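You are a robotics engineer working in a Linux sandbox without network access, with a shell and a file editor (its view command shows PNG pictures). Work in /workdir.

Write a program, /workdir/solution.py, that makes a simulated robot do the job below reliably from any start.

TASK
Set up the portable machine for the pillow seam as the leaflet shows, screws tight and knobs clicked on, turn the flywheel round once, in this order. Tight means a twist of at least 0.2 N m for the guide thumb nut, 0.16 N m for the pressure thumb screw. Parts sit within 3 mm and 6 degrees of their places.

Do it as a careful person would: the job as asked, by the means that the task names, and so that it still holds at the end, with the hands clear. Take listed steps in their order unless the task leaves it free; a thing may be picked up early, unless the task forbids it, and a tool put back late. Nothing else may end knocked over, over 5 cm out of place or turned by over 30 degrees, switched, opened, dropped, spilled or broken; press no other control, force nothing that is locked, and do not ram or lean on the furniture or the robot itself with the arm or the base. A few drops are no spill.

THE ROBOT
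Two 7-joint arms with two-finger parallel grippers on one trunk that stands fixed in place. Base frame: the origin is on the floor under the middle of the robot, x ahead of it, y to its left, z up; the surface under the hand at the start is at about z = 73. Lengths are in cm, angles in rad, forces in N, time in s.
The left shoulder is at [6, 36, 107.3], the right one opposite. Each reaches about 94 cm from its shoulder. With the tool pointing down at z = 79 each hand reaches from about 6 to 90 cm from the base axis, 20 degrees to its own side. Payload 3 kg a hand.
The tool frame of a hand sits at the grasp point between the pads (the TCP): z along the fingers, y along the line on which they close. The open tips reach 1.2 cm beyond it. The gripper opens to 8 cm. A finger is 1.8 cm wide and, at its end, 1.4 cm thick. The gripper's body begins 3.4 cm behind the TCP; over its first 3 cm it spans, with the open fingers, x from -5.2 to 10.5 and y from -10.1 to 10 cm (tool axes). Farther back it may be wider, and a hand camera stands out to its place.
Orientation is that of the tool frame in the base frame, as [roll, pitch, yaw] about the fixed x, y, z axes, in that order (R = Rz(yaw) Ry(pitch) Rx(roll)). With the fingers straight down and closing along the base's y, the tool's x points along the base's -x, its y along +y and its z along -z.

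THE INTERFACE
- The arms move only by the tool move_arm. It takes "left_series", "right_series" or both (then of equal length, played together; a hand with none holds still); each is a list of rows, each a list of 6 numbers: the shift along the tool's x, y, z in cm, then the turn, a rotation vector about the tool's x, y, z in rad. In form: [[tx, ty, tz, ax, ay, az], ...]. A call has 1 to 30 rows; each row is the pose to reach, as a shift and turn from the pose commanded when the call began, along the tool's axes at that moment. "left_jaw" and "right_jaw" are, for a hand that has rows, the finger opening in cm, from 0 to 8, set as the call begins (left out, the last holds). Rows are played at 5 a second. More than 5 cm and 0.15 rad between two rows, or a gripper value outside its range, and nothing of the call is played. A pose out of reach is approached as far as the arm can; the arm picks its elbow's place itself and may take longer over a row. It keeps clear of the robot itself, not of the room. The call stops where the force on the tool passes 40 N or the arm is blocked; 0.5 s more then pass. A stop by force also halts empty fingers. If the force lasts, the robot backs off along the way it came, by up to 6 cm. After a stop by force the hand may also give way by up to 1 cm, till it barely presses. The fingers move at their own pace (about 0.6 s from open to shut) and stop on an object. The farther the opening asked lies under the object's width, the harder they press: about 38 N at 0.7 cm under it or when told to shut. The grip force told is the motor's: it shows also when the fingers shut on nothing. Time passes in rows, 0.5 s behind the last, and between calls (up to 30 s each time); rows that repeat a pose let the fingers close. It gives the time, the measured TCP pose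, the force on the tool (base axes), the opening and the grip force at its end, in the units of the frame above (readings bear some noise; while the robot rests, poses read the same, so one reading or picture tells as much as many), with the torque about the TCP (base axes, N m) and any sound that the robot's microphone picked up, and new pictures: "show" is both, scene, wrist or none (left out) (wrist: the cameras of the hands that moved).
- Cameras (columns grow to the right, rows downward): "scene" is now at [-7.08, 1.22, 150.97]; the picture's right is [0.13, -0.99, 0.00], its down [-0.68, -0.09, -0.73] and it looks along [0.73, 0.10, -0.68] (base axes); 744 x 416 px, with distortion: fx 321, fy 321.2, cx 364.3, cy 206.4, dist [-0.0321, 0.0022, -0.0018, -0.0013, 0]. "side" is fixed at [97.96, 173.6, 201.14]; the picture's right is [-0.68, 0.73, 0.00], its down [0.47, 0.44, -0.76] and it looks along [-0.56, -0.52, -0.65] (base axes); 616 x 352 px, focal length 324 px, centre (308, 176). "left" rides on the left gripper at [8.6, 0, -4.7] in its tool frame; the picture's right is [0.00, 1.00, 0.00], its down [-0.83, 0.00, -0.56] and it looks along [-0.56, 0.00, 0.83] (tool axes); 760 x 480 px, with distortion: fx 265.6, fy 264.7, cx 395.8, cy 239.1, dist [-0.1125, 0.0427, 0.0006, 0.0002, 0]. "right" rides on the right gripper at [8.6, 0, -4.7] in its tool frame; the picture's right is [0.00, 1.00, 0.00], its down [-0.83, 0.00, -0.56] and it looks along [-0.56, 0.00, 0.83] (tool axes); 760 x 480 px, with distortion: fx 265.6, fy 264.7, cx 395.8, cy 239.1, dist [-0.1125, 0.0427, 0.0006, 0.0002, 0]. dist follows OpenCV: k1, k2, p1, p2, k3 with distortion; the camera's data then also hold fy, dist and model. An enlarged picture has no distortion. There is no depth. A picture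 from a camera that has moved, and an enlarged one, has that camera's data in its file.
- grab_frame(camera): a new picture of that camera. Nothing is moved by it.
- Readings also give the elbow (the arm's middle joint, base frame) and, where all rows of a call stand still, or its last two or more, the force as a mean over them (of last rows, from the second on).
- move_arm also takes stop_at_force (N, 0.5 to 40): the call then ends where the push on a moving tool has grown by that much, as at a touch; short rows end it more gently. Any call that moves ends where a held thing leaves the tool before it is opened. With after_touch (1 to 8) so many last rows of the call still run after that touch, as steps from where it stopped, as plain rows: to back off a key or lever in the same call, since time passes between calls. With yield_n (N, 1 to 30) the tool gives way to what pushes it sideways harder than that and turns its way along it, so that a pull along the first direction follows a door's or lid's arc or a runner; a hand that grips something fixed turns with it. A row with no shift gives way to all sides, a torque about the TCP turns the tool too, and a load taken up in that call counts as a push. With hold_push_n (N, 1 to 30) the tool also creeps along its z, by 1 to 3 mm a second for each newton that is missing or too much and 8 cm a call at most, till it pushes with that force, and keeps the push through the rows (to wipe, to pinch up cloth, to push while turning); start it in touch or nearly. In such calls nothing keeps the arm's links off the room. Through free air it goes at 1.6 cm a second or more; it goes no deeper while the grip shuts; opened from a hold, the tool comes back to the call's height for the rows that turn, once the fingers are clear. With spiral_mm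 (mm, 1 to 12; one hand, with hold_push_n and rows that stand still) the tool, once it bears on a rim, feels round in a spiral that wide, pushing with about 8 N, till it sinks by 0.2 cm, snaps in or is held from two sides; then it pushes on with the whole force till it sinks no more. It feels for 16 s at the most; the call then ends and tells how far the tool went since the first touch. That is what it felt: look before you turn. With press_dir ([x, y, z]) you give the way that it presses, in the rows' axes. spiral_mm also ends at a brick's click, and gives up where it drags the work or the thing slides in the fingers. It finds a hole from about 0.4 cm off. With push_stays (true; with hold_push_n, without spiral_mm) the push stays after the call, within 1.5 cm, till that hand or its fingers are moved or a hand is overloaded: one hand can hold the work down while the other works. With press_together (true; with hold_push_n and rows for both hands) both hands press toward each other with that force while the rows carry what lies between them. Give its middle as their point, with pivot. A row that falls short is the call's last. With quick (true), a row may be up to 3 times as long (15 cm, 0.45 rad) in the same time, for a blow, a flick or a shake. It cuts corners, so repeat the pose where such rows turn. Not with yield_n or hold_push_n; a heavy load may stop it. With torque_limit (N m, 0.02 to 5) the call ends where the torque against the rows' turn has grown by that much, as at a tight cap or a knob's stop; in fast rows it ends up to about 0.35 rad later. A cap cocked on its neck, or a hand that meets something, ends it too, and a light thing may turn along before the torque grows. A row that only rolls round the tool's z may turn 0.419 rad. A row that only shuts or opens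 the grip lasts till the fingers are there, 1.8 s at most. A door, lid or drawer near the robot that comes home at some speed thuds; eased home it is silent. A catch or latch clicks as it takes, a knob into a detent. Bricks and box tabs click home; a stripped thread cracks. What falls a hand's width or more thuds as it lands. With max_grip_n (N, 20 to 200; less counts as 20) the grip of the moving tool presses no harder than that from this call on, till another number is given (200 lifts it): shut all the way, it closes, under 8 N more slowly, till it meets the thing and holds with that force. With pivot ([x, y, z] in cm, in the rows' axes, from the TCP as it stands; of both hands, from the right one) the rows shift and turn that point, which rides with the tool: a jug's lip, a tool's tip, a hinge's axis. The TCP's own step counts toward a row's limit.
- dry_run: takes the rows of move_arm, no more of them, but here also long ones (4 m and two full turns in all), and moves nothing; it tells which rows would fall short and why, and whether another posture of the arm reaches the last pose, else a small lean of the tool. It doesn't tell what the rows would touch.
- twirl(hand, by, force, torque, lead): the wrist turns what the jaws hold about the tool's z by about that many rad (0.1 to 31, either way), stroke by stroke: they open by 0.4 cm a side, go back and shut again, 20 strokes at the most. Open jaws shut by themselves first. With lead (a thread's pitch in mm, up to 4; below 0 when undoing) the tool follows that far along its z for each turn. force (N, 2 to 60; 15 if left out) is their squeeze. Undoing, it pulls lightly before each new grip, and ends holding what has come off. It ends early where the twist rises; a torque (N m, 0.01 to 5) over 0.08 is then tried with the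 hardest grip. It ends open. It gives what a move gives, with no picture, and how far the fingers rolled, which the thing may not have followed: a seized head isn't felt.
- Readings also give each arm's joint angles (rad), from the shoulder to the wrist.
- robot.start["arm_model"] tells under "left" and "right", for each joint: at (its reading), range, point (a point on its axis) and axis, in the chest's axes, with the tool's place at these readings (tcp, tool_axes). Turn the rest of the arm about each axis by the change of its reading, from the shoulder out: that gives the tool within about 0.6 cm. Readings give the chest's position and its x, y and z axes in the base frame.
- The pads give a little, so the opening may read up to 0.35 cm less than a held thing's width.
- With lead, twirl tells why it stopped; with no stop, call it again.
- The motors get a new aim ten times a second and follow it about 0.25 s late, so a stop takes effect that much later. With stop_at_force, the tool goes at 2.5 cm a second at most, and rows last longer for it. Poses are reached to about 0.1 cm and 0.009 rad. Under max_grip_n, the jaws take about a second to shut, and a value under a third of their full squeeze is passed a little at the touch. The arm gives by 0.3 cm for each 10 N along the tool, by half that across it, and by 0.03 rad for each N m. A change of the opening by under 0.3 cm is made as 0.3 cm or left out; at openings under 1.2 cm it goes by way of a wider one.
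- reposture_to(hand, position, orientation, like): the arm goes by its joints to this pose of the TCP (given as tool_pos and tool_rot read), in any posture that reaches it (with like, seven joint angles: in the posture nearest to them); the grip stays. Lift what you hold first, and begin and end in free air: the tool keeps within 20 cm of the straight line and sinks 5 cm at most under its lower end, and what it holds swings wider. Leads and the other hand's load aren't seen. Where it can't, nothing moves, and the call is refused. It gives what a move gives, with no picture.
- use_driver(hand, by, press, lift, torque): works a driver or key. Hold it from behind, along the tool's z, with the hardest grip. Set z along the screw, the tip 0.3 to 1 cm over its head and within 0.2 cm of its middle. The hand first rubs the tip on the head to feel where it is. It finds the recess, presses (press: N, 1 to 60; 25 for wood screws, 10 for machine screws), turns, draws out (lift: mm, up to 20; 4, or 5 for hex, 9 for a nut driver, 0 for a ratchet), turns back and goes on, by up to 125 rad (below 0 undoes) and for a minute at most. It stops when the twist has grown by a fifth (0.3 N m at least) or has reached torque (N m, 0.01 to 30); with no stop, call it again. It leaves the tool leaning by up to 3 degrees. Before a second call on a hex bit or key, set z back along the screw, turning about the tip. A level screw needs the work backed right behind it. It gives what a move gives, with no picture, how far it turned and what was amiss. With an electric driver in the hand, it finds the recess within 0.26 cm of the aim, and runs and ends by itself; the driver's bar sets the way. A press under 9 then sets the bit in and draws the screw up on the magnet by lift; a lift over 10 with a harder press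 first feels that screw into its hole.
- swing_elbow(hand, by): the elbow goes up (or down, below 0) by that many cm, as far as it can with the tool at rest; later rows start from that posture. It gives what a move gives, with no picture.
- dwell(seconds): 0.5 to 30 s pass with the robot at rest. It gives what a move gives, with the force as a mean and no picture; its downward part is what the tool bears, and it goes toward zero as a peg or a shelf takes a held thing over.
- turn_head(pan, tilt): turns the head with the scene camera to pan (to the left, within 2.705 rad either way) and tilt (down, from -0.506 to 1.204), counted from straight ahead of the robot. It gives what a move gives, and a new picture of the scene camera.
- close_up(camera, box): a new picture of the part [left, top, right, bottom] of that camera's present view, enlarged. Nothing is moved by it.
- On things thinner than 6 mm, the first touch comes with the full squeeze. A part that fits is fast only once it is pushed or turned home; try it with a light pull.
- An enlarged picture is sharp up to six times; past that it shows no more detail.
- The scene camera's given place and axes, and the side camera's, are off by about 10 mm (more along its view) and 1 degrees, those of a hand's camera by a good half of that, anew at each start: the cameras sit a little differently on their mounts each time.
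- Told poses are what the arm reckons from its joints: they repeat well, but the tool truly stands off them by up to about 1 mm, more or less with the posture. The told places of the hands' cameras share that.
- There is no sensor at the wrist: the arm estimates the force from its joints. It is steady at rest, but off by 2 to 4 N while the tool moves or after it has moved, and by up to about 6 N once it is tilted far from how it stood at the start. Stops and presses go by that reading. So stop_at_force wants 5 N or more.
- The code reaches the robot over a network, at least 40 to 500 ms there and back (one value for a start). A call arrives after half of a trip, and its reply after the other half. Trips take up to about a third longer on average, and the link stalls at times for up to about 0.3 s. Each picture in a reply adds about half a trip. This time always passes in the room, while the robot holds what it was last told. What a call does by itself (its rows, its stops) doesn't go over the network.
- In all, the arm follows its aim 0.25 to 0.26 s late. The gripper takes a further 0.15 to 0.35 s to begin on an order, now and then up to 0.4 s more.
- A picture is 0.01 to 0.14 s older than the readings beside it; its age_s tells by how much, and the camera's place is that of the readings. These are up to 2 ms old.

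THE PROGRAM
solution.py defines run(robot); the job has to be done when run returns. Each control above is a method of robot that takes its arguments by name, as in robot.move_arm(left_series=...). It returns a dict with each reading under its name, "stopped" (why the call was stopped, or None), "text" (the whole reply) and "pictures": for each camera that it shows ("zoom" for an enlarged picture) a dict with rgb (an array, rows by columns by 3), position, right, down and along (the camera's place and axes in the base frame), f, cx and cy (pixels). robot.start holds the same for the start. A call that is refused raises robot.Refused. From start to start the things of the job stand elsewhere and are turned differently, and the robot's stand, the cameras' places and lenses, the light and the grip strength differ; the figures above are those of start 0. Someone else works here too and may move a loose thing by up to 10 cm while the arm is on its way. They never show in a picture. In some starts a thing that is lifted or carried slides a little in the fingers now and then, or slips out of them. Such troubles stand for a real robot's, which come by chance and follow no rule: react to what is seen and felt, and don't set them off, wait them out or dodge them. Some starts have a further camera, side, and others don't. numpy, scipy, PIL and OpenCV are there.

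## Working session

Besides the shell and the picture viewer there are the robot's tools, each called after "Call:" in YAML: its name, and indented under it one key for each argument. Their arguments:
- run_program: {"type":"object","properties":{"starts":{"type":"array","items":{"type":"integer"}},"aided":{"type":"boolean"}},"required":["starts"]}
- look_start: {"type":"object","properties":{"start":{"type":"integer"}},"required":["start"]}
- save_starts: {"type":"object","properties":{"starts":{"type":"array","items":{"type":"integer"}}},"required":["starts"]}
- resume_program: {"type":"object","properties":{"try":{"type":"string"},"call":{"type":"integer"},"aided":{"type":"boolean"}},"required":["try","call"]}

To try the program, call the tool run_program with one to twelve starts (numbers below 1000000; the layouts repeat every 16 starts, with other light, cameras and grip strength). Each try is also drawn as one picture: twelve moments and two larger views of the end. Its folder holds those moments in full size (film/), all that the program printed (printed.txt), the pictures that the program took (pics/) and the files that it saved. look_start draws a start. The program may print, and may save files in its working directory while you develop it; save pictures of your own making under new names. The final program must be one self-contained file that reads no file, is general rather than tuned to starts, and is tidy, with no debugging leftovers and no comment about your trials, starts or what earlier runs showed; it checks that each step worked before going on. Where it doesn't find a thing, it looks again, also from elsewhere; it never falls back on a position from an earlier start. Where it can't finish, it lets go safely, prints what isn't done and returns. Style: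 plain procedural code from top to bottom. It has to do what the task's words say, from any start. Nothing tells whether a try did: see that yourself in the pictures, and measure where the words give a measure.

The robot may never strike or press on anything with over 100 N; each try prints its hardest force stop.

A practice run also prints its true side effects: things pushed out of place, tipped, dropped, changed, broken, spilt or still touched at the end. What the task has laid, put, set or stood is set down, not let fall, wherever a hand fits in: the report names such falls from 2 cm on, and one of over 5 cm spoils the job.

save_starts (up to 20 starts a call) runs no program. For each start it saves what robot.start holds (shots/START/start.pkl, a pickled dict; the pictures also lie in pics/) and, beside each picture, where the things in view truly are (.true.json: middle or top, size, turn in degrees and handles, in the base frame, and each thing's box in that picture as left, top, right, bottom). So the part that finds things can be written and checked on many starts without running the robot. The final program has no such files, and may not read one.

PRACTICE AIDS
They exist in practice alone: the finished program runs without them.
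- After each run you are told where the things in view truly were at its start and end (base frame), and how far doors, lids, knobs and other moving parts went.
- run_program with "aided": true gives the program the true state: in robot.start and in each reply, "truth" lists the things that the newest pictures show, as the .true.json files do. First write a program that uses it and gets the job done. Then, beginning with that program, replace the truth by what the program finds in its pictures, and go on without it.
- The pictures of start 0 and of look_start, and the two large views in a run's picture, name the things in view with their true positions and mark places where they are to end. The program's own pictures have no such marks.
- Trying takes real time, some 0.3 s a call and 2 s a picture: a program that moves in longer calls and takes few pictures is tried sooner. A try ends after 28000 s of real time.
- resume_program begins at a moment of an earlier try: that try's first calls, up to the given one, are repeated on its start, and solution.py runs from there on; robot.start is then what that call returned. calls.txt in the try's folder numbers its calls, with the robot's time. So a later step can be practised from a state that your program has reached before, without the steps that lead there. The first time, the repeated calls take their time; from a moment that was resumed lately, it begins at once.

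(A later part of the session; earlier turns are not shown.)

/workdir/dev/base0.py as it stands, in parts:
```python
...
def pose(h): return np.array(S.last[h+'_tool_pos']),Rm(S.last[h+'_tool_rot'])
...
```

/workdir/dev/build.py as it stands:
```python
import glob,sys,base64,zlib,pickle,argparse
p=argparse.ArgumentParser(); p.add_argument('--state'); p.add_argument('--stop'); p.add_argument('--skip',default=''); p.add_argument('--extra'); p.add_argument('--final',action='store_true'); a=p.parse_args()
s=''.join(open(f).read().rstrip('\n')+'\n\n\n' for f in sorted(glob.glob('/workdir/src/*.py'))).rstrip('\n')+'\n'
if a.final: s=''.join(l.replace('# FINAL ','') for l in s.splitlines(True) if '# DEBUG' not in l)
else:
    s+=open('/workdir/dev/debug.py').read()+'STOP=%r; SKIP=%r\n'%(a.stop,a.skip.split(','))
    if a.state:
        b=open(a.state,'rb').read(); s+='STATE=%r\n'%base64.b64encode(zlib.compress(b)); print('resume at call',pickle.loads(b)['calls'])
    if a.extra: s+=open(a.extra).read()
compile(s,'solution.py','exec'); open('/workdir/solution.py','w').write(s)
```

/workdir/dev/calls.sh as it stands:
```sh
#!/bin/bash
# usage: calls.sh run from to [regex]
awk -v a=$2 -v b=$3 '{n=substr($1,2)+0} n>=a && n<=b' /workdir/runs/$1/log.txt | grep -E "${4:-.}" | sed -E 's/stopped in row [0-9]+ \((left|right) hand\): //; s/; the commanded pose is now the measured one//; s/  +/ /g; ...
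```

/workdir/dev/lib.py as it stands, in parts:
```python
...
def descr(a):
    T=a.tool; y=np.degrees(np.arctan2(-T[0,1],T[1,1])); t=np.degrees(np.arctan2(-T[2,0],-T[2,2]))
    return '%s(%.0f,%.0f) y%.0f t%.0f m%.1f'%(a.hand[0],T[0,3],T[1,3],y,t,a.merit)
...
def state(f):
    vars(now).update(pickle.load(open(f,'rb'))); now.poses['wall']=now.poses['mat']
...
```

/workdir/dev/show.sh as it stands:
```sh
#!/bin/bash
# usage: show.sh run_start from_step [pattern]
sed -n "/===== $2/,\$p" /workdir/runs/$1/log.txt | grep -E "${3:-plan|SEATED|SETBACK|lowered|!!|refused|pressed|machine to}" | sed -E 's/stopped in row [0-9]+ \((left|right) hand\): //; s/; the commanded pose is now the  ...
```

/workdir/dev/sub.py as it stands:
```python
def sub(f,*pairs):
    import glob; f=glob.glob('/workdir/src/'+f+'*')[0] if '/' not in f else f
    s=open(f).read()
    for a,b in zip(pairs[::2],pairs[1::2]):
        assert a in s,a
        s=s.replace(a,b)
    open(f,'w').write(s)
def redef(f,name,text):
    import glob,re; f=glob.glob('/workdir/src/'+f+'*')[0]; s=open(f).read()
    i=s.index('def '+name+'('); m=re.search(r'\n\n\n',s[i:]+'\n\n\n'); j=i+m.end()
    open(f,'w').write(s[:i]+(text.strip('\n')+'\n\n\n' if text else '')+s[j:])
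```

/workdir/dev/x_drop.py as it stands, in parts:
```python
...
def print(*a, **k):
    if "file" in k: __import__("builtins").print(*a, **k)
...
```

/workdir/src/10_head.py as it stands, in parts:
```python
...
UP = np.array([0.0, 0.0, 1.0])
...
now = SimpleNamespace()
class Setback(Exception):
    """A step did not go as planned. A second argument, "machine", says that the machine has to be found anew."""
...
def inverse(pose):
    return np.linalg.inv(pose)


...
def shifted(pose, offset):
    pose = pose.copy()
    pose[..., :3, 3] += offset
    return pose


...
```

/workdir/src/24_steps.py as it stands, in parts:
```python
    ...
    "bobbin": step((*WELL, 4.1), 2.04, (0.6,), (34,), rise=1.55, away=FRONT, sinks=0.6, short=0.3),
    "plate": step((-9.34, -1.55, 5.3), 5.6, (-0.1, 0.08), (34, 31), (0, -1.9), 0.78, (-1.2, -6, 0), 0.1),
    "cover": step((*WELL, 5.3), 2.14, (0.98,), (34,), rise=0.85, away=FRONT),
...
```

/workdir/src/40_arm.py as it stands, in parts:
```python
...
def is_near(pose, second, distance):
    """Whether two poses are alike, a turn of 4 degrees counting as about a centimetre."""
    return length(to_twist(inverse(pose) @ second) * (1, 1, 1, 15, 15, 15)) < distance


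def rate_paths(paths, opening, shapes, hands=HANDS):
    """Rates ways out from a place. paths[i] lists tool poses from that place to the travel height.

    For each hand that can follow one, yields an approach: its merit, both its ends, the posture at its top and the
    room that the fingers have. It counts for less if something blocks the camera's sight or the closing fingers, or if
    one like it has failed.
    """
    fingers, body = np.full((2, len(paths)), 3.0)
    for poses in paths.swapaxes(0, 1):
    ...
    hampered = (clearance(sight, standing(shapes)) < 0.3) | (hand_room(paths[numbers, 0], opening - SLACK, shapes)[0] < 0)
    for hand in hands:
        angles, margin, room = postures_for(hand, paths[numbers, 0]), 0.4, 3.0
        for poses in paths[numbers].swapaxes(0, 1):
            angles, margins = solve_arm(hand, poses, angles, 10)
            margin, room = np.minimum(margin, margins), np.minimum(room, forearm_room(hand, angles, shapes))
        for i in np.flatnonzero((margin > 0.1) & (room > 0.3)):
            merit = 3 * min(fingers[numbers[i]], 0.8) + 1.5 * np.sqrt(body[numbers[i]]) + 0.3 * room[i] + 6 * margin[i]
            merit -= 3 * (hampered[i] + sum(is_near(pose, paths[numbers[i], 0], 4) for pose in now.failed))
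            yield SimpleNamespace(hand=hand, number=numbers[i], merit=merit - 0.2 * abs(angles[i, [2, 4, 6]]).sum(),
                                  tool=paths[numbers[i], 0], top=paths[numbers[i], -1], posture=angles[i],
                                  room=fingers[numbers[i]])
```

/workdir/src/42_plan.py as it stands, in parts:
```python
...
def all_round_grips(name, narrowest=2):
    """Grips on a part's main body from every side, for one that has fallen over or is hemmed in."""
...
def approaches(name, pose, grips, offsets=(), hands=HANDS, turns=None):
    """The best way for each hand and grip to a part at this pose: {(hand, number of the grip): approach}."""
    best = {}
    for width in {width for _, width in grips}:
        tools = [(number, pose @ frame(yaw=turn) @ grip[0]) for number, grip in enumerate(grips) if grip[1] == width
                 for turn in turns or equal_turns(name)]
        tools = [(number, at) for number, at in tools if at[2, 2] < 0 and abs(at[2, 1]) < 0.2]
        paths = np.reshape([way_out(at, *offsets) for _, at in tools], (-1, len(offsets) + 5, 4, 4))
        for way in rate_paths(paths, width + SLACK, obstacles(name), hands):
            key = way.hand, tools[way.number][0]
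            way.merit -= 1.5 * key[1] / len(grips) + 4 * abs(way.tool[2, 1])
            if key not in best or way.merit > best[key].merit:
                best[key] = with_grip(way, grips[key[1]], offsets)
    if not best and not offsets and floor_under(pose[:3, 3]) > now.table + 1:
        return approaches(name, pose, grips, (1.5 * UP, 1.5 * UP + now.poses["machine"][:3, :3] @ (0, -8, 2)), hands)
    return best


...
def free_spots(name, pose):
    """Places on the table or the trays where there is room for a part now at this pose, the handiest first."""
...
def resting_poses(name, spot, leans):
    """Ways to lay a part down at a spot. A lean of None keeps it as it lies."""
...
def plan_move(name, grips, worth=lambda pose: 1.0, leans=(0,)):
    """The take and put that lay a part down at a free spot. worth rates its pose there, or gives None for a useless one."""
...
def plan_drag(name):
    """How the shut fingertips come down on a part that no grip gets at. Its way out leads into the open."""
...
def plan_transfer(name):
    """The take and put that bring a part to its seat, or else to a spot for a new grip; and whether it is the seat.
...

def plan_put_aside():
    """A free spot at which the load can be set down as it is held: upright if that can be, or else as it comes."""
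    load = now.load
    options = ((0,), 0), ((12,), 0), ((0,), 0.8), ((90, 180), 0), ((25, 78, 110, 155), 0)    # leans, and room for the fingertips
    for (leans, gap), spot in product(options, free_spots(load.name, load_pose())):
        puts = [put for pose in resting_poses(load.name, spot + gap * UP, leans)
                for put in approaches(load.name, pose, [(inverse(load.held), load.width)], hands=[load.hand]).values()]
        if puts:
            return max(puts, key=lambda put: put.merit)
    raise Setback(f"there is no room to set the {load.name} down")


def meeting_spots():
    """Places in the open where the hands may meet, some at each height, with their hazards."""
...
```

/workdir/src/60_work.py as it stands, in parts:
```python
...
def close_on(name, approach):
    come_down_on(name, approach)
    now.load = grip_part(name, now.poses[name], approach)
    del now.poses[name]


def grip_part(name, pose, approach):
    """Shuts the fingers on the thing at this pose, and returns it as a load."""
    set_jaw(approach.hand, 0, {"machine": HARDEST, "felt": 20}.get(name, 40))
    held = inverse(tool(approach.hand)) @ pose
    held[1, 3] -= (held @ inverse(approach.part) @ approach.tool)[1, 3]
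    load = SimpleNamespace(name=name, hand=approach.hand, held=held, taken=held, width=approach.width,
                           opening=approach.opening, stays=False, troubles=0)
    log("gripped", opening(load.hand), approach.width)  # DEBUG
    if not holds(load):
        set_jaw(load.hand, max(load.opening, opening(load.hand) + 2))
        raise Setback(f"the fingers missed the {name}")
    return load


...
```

```bash
cd /workdir && W=170 dev/calls.sh 049_start186 742 768 | cut -c1-170; grep -E "^\[7(59|60|61|62)\]" runs/049_start186/trace.txt | cut -c1-170; echo; W=150 dev/show.sh 049_start194 pin "SEATED|pin 0|lowered|pressed|plan|SETBACK|=====" | awk '!/pin 0/ || (++k%3==1)' | head -40; ls runs/049_start194 | grep -E "^k8(8|9).*pin"
```

```text
[744 1558s] lowered [0.01 -0.06 -0.03] [-0.1, -0.5, 3.3] ERR [0.12 -0.04 -0.09] tilt 1/0
[749 1564s] machine 0.68 [-0.03 -0.01 0.01 -0. 0. -0.05] ERR [0.22 0.07 -0.02] yaw 0.5
[749 1564s] SEATED spare bobbin 0.90 [-0.02 0. -0.01 1.15 -1.33 0.] true [-0.03 0.1 0.03] yaw -45 tilt 0
[749 1564s] ===== pin
[750 1566s] plan pin r(63,-39) y-21 t-43 m3.9 r(58,-0) y-6 t56 m7.3 False
[753 1573s] seen 0.87 [-0.02 -0.03 -0.03] ERR [0.13 -0.04 0.01] tilt 99/99
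[755 1578s] seen 0.80 [-0.05 0.02 -0.2] ERR [0.07 -0.02 -0.19] tilt 99/99
[757 1580s] seen 0.92 [-0.01 0.01 -0.06] ERR [0.06 -0.01 -0.25] tilt 99/99
[761 1586s] stopped row 4 (right hand): the force on the tool passed [-1.1, -1.1, 0.2] short by [-0.12 0.06 -0.38]
[763 1589s] gripped 0.44 0.6
[765 1591s] in hand 0.65 0.89 [0.03 -0.03 0.95] ERR [0.11 -0.01 -0.16] tilt 100/99
[765 1591s] route (array([5.83, 12.51]), 42)
[768 1607s] posture [-1.33 -1.14 1.98 2.24 -0.33 -0.15 1.67] [1.81 1.14 -1.05 2.24 0.32 -0.16 1.09]
[759] move_ {} None None [ 33.31   2.2  -22.48] yaw 16 tilt 99  
[760] move_ {} None None [ 33.31   2.2  -22.48] yaw 16 tilt 99  
[761] move_ {'stop_at_force': 8} None None [ 33.31   2.2  -22.48] yaw 16 tilt 99  
[762] move_ {} None None [ 33.31   2.2  -22.48] yaw 16 tilt 99  

[772 1726s] ===== pin
[773 1729s] plan pin r(56,-38) y176 t-0 m4.9 r(49,-9) y-178 t-0 m6.7 False
[792 1776s] lowered [0.16 0.18 -0.09] [2.3, -0.4, 1.1] ERR [-0.14 -0.01 -0.15] tilt 99/98
[793 1778s] plan pin l(51,-9) y2 t24 m5.8 l(60,-2) y-178 t-75 m3.9 False
[816 1851s] lowered [-0.13 0.04 0.06] [-2.2, -0.7, 3.3] ERR [0.01 0.04 -0.06] tilt 0/0
[817 1854s] plan pin l(60,-2) y2 t25 m5.5 l(67,-6) y-28 t25 m7.2 True
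[845 1907s] lowered [-0.09 -0.01 0.75] [1.2, -1.5, 0.3] ERR [0.09 -0.01 -0.07] tilt 0/6
[846 1919s] pressed 8 [-0.27 0.18 0.19] [0.6, -3.3, 0.2] : it sank and bears again, [': [-0.27, 0.28, -0.55]'] [-0.34 -0.38 0.43] yaw 224 tilt 8
[847 1921s] lowered [-0.28 0.16 0.19] [0.1, -4.2, 3.9] ERR [0.02 0.05 -0.13] tilt 2/8
[848 1924s] pressed 28 [-0.18 0.06 -0.1] [-4.7, -0.4, 27.6] [] [-0.24 -0.38 0.12] yaw 224 tilt 7
[864 1951s] lowered [0.1 -0.08 0.38] [3.3, -1.5, 0.4] ERR [0.27 -0.04 -0.15] tilt 4/7
[865 1954s] pressed 28 [0.2 -0.13 -0.09] [-2.7, -0.3, 27.6] ['heard: snap'] [-0.24 -0.38 0.12] yaw 223 tilt 7
[871 1962s] SEATED pin 0.75 [0. 0.02 0.08 4. -2.54 0.] true [-0.24 -0.38 0.12] yaw 223 tilt 6
[871 1962s] ===== felt
[872 1965s] plan felt r(62,-29) y-45 t-35 m7.6 r(67,-6) y-29 t-35 m5.5 True
[895 2010s] pin 0.72 [-0.04 -0.04 -0.15 -0.56 0.02 -0.] ERR [0.28 -0.28 -0.18] tilt 1/6
[900 2018s] lowered [0.01 0.1 5.69] [0.0, -2.9, -0.5] ERR [-0. -0.12 -0.07] tilt 1/1
[908 2030s] pin 0.71 [-0.04 -0.06 -0.15 -0.66 -0.32 0.] ERR [0.27 -0.27 -0.19] tilt 1/6
[913 2040s] lowered [0.26 -0. 5.62] [-0.2, -2.8, 0.2] ERR [-0.06 -0.13 -0.06] tilt 1/20
[919 2047s] SETBACK the felt has turned in the fingers
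[927 2079s] lowered [0.2 0.21 -0.22] [0.8, -0.1, 1.0] ERR [-0.1 0.01 0.05] tilt 0/21
[946 2101s] plan felt r(49,-3) y-165 t-35 m6.6 r(67,-6) y92 t-35 m4.8 True
[966 2148s] pin 0.59 [-0.04 -0.09 -0. 2.06 -1.5 -0.] ERR [0.06 -0.18 -0.06] tilt 3/6
[975 2163s] lowered [-0.32 0.26 5.66] [3.5, -1.7, 1.0] ERR [0.07 -0.05 -0.04] tilt 1/2
[979 2170s] pin 0.58 [-0.02 -0.08 -0.01 1.44 -2.05 -0.] ERR [-0.05 -0.18 -0.06] tilt 2/6
[985 2180s] pin 0.58 [-0.09 -0.04 -0.08 2.29 -1.12 0.] ERR [-0.01 -0.17 -0.12] tilt 3/6
[989 2193s] lowered [0.01 0.2 0.13] [4.1, -3.5, 3.8] ERR [0.07 -0.03 0.07] tilt 1/2
[994 2201s] SEATED felt 0.83 [-0.13 -0.16 -0.03 2.52 1.07 0.] true [-0.14 -0.18 0.06] yaw 145 tilt 6
[994 2201s] ===== spool
[994 2201s] plan spool r(52,-36) y-0 t-0 m8.3 r(67,-6) y32 t0 m7.8 True
[1014 2242s] pin 0.77 [-0.06 -0.04 -0. 4.08 -2.87 -0.] ERR [-0.13 -0.13 -0.06] tilt 5/6
[1021 2256s] lowered [-0.36 0.32 3.45] [2.1, -1.9, -1.6] ERR [0.05 -0.14 -0.06] tilt 1/1
[1022 2261s] pressed 8 [-0.28 0. -0.03] [0.6, -2.3, 4.2] ): it sank and bears again [': [0.17, -0.19, -3.33]'] [-0.14 -0.38 0.08] yaw -55 tilt 4
[1023 2262s] lowered [-0.28 0. -0.03] [0.9, -2.0, 5.6] ERR [-0.12 -0.2 -0.04] tilt 1/4
[1028 2269s] SEATED spool 0.88 [-0.12 -0.05 0.01 5.16 0.37 -0.] true [-0.14 -0.28 0.08] yaw -55 tilt 5
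[1028 2269s] ===== cap
[1028 2269s] plan cap r(43,-18) y30 t0 m7.9 r(67,-6) y32 t0 m8.2 True
[1048 2309s] pin 0.76 [-0.09 -0.05 -0. 4. 0.03 -0.] ERR [-0.1 -0.07 0.06] tilt 4/5
[1057 2324s] lowered [-0.41 0.06 0.1] [2.2, -2.0, 5.7] ERR [0.05 -0.08 -0.01] tilt 0/0
[1058 2327s] pressed 28 [-0.13 0. -0.74] [6.2, -2.2, 22.1] ['heard: snap'] [-0.04 -0.29 0.] yaw 58 tilt 2
k891_226_pin.jpg
k893_229_pin.jpg
k895_232_pin.jpg
```

```bash
cd /workdir && for d in runs/0{2[5-9],3[0-9],4[0-9]}_start*; do [ -f $d/log.txt ] || continue; a=$(grep -h "SEATED pin" $d/log.txt | tail -1 | sed -E 's/.*\[([^]]*)\] true.*tilt ([0-9]+).*/\2/' | grep -E '^[0-9]+$'); b=$(grep -h FINAL $d/log.txt | sed -E 's/.*; pin [^;]*tilt ([0-9]+); felt [^;]*tilt ([0-9]+); spool [^;]*tilt ([0-9]+); cap [^;]*tilt ([0-9]+).*/\1,\2,\3,\4/' | grep -E '^[0-9,]+$'); [ -n "$a" ] && echo -n "$a>$b "; done; echo; W=150 dev/calls.sh 049_start194 817 872 "in hand|seen|gripped|lowered|pressed"; python3 - <<'E'
import cv2,glob,numpy as np
fs=sorted(glob.glob('/workdir/runs/049_start194/k8[34]*_pin.jpg'))[-3:]+sorted(glob.glob('/workdir/runs/049_start194/k89*_pin.jpg'))[:3]
ims=[cv2.resize(cv2.imread(f),(456,288)) for f in fs]; print([f[-16:] for f in fs])
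cv2.imwrite('/workdir/pics/a.png',np.vstack([np.hstack(ims[:3]),np.hstack(ims[3:])]))
E
```

```text
99> 2>1,1,1,1 1>1,1,1,1 16>99,180,0,0 6>99,180,0,0 3>1,1,1,1 0>81,93,81,0 1>99,180,0,0 0>2,2,2,2 6>0,180,0,0 0>2,2,2,2 0>0,0,0,0 1>0,0,0,0 0>0,0,0,0 0>0,0,0,0 0> 0>0,0,0,0 0>0,0,0,0 0>1,1,1,1 0>0,0,0,0 0>1,1,1,1 3>0,0,0,0 2>1,1,1,1 1>0,0,0,0 0>0,0,0,0 0>0,0,0,0 2>0,0,0,0 0>0,0,0,0 0>0,0,0,0 0>0,0,0,0 0>0,0,0,0 0>0,0,0,0 0>0,0,0,0 0>0,0,0,0 0>0,0,0,0 0>0,0,0,0 0>0,0,0,0 0>0,90,0,0 2>0,0,0,0 1>0,0,0,0 1>1,1,1,1 3>0,0,0,0 1>0,0,0,0 2>0,180,0,0 3>1,1,1,1 2>0,0,0,0 2>0,0,0,0 3>0,0,0,0 1>0,0,0,0 2>1,1,1,1 0>0,0,0,0 0>0,0,0,0 1>0,0,0,0 1>0,0,0,0 6>1,1,1,1 0>0,0,0,0 0>0,180,0,0 
[822 1865s] seen 0.84 [-0.03 0.05 -0.14] ERR [0.12 0.06 0.05] tilt 0/0
[824 1870s] seen 0.83 [0.01 0.02 -0.06] ERR [0.13 0.07 0.02] tilt 0/0
[826 1873s] seen 0.86 [-0.01 -0. -0.05] ERR [0.12 0.07 0.03] tilt 0/0
[828 1878s] gripped 0.59 0.6
[830 1880s] in hand 0.86 0.86 [-0. 0. -0.2] ERR [0.1 0.09 -0.05] tilt 0/0
[834 1889s] in hand 0.87 0.83 [0. 0.02 -0.32] ERR [0.09 0.04 -0.08] tilt 1/0
[836 1893s] in hand 0.83 0.84 [-0. -0.01 1.1] ERR [0.12 0.04 -0.08] tilt 0/1
[838 1895s] in hand 0.79 0.78 [-0. -0. -0.34] ERR [0.13 0.11 -0.04] tilt 0/0
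[840 1898s] in hand 0.78 0.79 [0. 0.01 -0.42] ERR [0.12 0.07 -0.] tilt 0/0
[845 1907s] lowered [-0.09 -0.01 0.75] [1.2, -1.5, 0.3] ERR [0.09 -0.01 -0.07] tilt 0/6
[846 1919s] pressed 8 [-0.27 0.18 0.19] [0.6, -3.3, 0.2] : it sank and bears again, [': [-0.27, 0.28, -0.55]'] [-0.34 -0.38 0.43] yaw 224 tilt 8
[847 1921s] lowered [-0.28 0.16 0.19] [0.1, -4.2, 3.9] ERR [0.02 0.05 -0.13] tilt 2/8
[848 1924s] pressed 28 [-0.18 0.06 -0.1] [-4.7, -0.4, 27.6] [] [-0.24 -0.38 0.12] yaw 224 tilt 7
[853 1932s] in hand 0.46 0.85 [-0.23 0.06 -4.53] ERR [0.27 0.18 -0.13] tilt 5/4
[855 1936s] in hand 0.76 0.76 [-0.01 -0.02 0.41] ERR [0.37 -0.01 -0.22] tilt 5/5
[857 1938s] in hand 0.83 0.83 [-0. -0.01 0.18] ERR [0.38 -0.02 -0.15] tilt 4/4
[859 1942s] in hand 0.77 0.79 [0. -0. 0.07] ERR [0.37 0.01 -0.18] tilt 4/4
[864 1951s] lowered [0.1 -0.08 0.38] [3.3, -1.5, 0.4] ERR [0.27 -0.04 -0.15] tilt 4/7
[865 1954s] pressed 28 [0.2 -0.13 -0.09] [-2.7, -0.3, 27.6] ['heard: snap'] [-0.24 -0.38 0.12] yaw 223 tilt 7
['k836_203_pin.jpg', 'k838_205_pin.jpg', 'k840_207_pin.jpg', 'k891_226_pin.jpg', 'k893_229_pin.jpg', 'k895_232_pin.jpg']
```

View /workdir/pics/a.png

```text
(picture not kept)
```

```bash
cd /workdir; grep -E "^\[2(5[6-9]|6[0-4])\]" runs/049_start177/trace.txt | cut -c1-150; W=150 dev/calls.sh 049_start177 257 263; grep -E "^\[2(69|7[0-7])\]" runs/049_start195/trace.txt | cut -c1-150;  W=150 dev/calls.sh 049_start195 270 277
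cat > /tmp/g.py <<'E'
exec(open('/workdir/dev/lib.py').read())
state('runs/049_start177/state_plate.pkl')
take,put,direct=plan_transfer('plate'); print(descr(take),descr(put))
held=inverse(put.tool)@shifted(put.part,0.2*UP)
now.load=SimpleNamespace(name='plate',hand='right',held=held,width=5.6); del now.poses['plate']
def load_pose(): return put.part
print(np.round(free_spots('plate',put.part),1))
try: print(descr(plan_put_aside()))
except Exception as e: print(e)
E
python3 /tmp/g.py
```

```text
[256] move_ {'stop_at_force': 7} [0.1, -0.4, 0.9] [63.83  7.79 79.74] [ 0.05 -0.13  0.15] yaw 1 tilt 2  
[257] move_ {'stop_at_force': 14} [0.6, -0.2, 0.2] [63.95  7.91 80.17] [-0.07 -0.07  0.55] yaw 0 tilt 2  
[258] move_ {} [-1.4, -2.5, 0.1] [58.69 11.05 80.17] [-1.3  -6.05  0.55] yaw -1 tilt 2  
[259] move_ {} [0.7, -1.9, -0.1] [58.73 11.08 87.19] [-1.3  -6.05  7.55] yaw 0 tilt 2  
[260] close {} [0.7, -1.9, -0.1] [58.73 11.08 87.19] [-1.3  -6.05  7.55] yaw 0 tilt 2  
[261] move_ {} [-0.6, -2.6, 0.9] [58.54 11.04 81.38] [-1.17 -6.11  1.95] yaw 0 tilt 2  
[262] close {} [-0.6, -2.6, 0.9] [58.54 11.04 81.38] [-1.17 -6.11  1.95] yaw 0 tilt 2  
[263] move_ {'stop_at_force': 10} [0.6, -1.9, 0.5] [62.71  9.65 80.3 ] [-0.66 -4.22  0.85] yaw 5 tilt 3  
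[264] move_ {'stop_at_force': 7} [0.8, -2.0, 1.4] [62.63  9.68 79.39] [-0.62 -4.31 -0.05] yaw 5 tilt 3  
[260 501s] in hand 0.40 0.95 [0.04 0.14 4.59] ERR [0.04 -0.04 -0.2] tilt 4/2
[260 501s] machine 0.65 [-0.03 -0.04 0.03 0. -0. 0.21] ERR [-0.02 0.04 -0.08] yaw 0.1
[262 504s] in hand 0.97 0.97 [-0. -0. -0.04] ERR [0.05 -0.02 -0.28] tilt 0/2
[262 504s] machine 0.57 [0.03 0.06 -0.05 -0.01 -0. -0.16] ERR [0.02 -0.01 -0.14] yaw -0.1
[263 509s] MOVED [1.6 -0.3 0. -5. 0.]
[263 509s] SHIFT case [2.4 -0.3 0.] since 262 move_arm hands 73 5
[263 509s] SHIFT bobbin [2.5 -0.3 0.] since 262 move_arm hands 72 5
[263 509s] stopped row 4 (right hand): the force on the tool changed [0.6, -1.9, 0.5] short by [1.18 -1.77 -0.02]
[263 509s] SETBACK the force on the tool changed by as much as was asked
[263 509s] SETBACK there is no room to set the plate down
[263 509s] SETBACK there is no room to set the plate down
[269] move_ {'stop_at_force': 7} [0.4, -0.5, 1.3] [63.16 25.36 79.71] [ 0.3  -0.21  0.35] yaw -5 tilt 2  
[270] move_ {'stop_at_force': 14} [-0.8, -0.3, 0.7] [63.52 25.67 80.12] [-0.04  0.16  0.65] yaw -1 tilt 2  
[271] move_ {} [-0.3, 0.0, -0.4] [57.35 25.79 80.14] [-1.22 -5.93  0.65] yaw -1 tilt 1  
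[272] move_ {} [-0.4, -0.8, 0.7] [57.29 25.68 87.15] [-1.12 -5.95  7.75] yaw -1 tilt 2  
[273] close {} [-0.4, -0.8, 0.7] [57.29 25.68 87.15] [-1.12 -5.95  7.75] yaw -1 tilt 2  
[274] move_ {} [-0.1, -0.5, 1.3] [57.13 25.77 81.27] [-1.25 -6.13  1.85] yaw -1 tilt 1  
[275] close {} [-0.1, -0.5, 1.3] [57.13 25.77 81.27] [-1.25 -6.13  1.85] yaw -1 tilt 1  
[276] move_ {'stop_at_force': 10} [-0.3, -0.4, -0.1] [59.92 26.28 80.18] [-1.12 -3.78  0.75] yaw 0 tilt 3  
[277] move_ {} [-0.8, -1.2, 0.9] [57.13 25.66 80.24] [ 0.35 -9.39  0.85] yaw 6 tilt 3  
[273 594s] in hand 0.96 0.96 [0.01 0.01 -0.07] ERR [0.04 -0.01 -0.14] tilt 0/2
[273 594s] machine 0.72 [0.01 -0.19 0.03 0. 0. 0.32] ERR [-0.06 0.03 -0.12] yaw -0.4
[275 597s] in hand 0.97 0.96 [0. -0. -0.] ERR [0.05 0.01 -0.18] tilt 0/1
[275 597s] machine 0.67 [0. 0. 0. 0.01 0. 0.05] ERR [-0.06 0.03 -0.12] yaw -0.4
[276 602s] stopped row 4 (left hand): the force on the tool changed [-0.3, -0.4, -0.1] short by [3.36 -0.66 0.04]
[276 602s] SETBACK the force on the tool changed by as much as was asked
[277 607s] MOVED [1.7 0.5 0. -6. 0.]
[277 607s] SHIFT case [2.6 0.9 0.] since 276 move_arm hands 10 74
[277 607s] SHIFT bobbin [2.6 1. 0.] since 276 move_arm hands 10 74
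[277 607s] route (array([7.23, 5.05]), 20)
r(64,24) y-0 t31 m3.8 r(64,8) y-20 t31 m2.9
[[ 76. -15.  73.]
 [ 79.  -6.  73.]
 [ 82.   3.  73.]]
r(77,-17) y115 t31 m6.4
```

```bash
cd /workdir && cat > /tmp/e.py <<'E'
exec(open('dev/sub.py').read())
sub('24','5.6, (-0.1, 0.08), (34, 31)','5.6, (0.08,), (34, 31)')
redef('42','plan_put_aside','''def plan_put_aside():
    """How the load can be set down as it is held: at a free spot, upright if that can be; or else where it was taken."""
    load = now.load
    options = ((0,), 0), ((12,), 0), ((0,), 0.8), ((90, 180), 0), ((25, 78, 110, 155), 0)    # leans, and room for the fingertips
    choices = [resting_poses(load.name, spot + gap * UP, leans)
               for (leans, gap), spot in product(options, free_spots(load.name, load_pose()))]
    for poses in choices + [[shifted(origin, gap * UP)] for origin in load.origins for gap in (0, 0.6)]:
        puts = [put for pose in poses
                for put in approaches(load.name, pose, [(inverse(load.held), load.width)], hands=[load.hand]).values()]
        if puts:
            return max(puts, key=lambda put: put.merit)
    raise Setback(f"there is no room to set the {load.name} down")
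''')
sub('60','''    now.load = grip_part(name, now.poses[name], approach)
    del now.poses[name]
''','''    now.load = grip_part(name, now.poses[name], approach)
    now.load.origins = [now.poses.pop(name)]
''','opening=approach.opening, stays=False, troubles=0)','opening=approach.opening, origins=[], stays=False, troubles=0)')
sub('42','''    """The best way for each hand and grip to a part at this pose: {(hand, number of the grip): approach}."""
''','''    """The best way for each hand and grip to a part at this pose: {(hand, number of the grip): approach}.

    A way straight down that has failed twice is left out.
    """
''','''if at[2, 2] < 0 and abs(at[2, 1]) < 0.2]''','''if at[2, 2] < 0 and abs(at[2, 1]) < 0.2
                 and (offsets or failures_like(at) < 2)]''')
sub('40','''def rate_paths(''','''def failures_like(pose):
    """How often this step has gone wrong with the tool aimed at about this pose."""
    return sum(is_near(failed, pose, 4) for failed in now.failed)


def rate_paths(''','sum(is_near(pose, paths[numbers[i], 0], 4) for pose in now.failed))','failures_like(paths[numbers[i], 0]))')
E
python3 /tmp/e.py; python3 dev/build.py; cat > /tmp/g.py <<'E'
exec(open('/workdir/dev/lib.py').read())
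import glob
state('runs/049_start190/state_guide.pkl')
for k in range(7):
    try: take,put,direct=plan_transfer('guide'); print('transfer',descr(take),descr(put),round(take.room,2))
    except NoWay:
        try: take,put=plan_move('guide', all_round_grips('guide', 1), lambda pose: 10 - 8 * pose[0, 2], (None,)); print('clear',descr(take),descr(put),round(take.room,2))
        except NoWay: take=plan_drag('guide'); print('drag',descr(take))
    now.failed.append(take.tool)
for f in sorted(glob.glob('runs/04[149]_*/state_plate.pkl')):
    state(f); now.failed=[]
    try: take,put,direct=plan_transfer('plate'); print(f[14:17],descr(take)[0],descr(take).split()[2:],descr(put).split()[2:],direct,end=' | ')
    except Exception as e: print(f[14:17],e,end=' | ')
E
python3 /tmp/g.py | tr -d "',"
```

```text
transfer l(7638) y120 t-30 m3.4 l(487) y-134 t-30 m7.3 0.04
transfer l(7638) y120 t-30 m0.4 l(487) y-134 t-30 m7.3 0.04
transfer l(7638) y30 t-20 m3.6 l(4717) y91 t-20 m6.4 0.26
transfer l(7638) y-60 t30 m3.4 l(4719) y-44 t30 m6.1 0.04
transfer l(7638) y30 t-20 m0.6 l(4717) y91 t-20 m6.4 0.26
transfer l(7638) y-60 t30 m0.4 l(4710) y-44 t30 m6.7 0.04
clear l(7638) y-150 t20 m4.2 l(4716) y-59 t20 m6.8 0.32
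144 l [t-0 m6.5] [t0 m8.1] False | 145 r [t31 m4.2] [t31 m2.6] True | 148 l [t31 m4.7] [t31 m1.8] True | 151 l [t31 m4.0] [t31 m1.9] True | 152 l [t31 m3.4] [t31 m2.5] True | 153 l [t31 m3.8] [t31 m2.6] True | 154 r [t31 m4.4] [t31 m2.7] True | 155 l [t31 m4.7] [t31 m2.5] True | 156 l [t-0 m6.6] [t0 m8.2] False | 157 r [t31 m4.5] [t31 m2.7] True | 158 l [t31 m4.1] [t31 m0.8] True | 159 l [t31 m4.3] [t31 m1.5] True | 164 l [t31 m4.3] [t31 m1.4] True | 165 l [t31 m3.9] [t31 m2.4] True | 167 l [t31 m4.2] [t31 m1.8] True | 168 l [t31 m3.3] [t31 m2.2] True | 169 l [t31 m4.2] [t31 m2.3] True | 170 r [t31 m4.5] [t31 m2.7] True | 171 l [t31 m4.6] [t31 m2.6] True | 172 l [t0 m7.0] [t0 m8.0] False | 173 r [t31 m4.5] [t31 m2.6] True | 177 r [t31 m4.2] [t31 m2.6] True | 186 r [t31 m4.6] [t31 m2.7] True | 187 l [t31 m3.5] [t31 m2.5] True | 188 l [t0 m6.8] [t0 m8.1] False | 189 r [t31 m4.4] [t31 m2.7] True | 190 l [t31 m4.5] [t31 m0.8] True | 191 l [t31 m4.3] [t31 m2.1] True | 192 l [t-0 m6.8] [t0 m8.1] False | 193 r [t31 m4.5] [t31 m2.6] True | 194 r [t31 m4.5] [t31 m2.7] True | 195 l [t31 m4.0] [t31 m1.5] True | 196 l [t31 m4.1] [t31 m1.5] True | 
```

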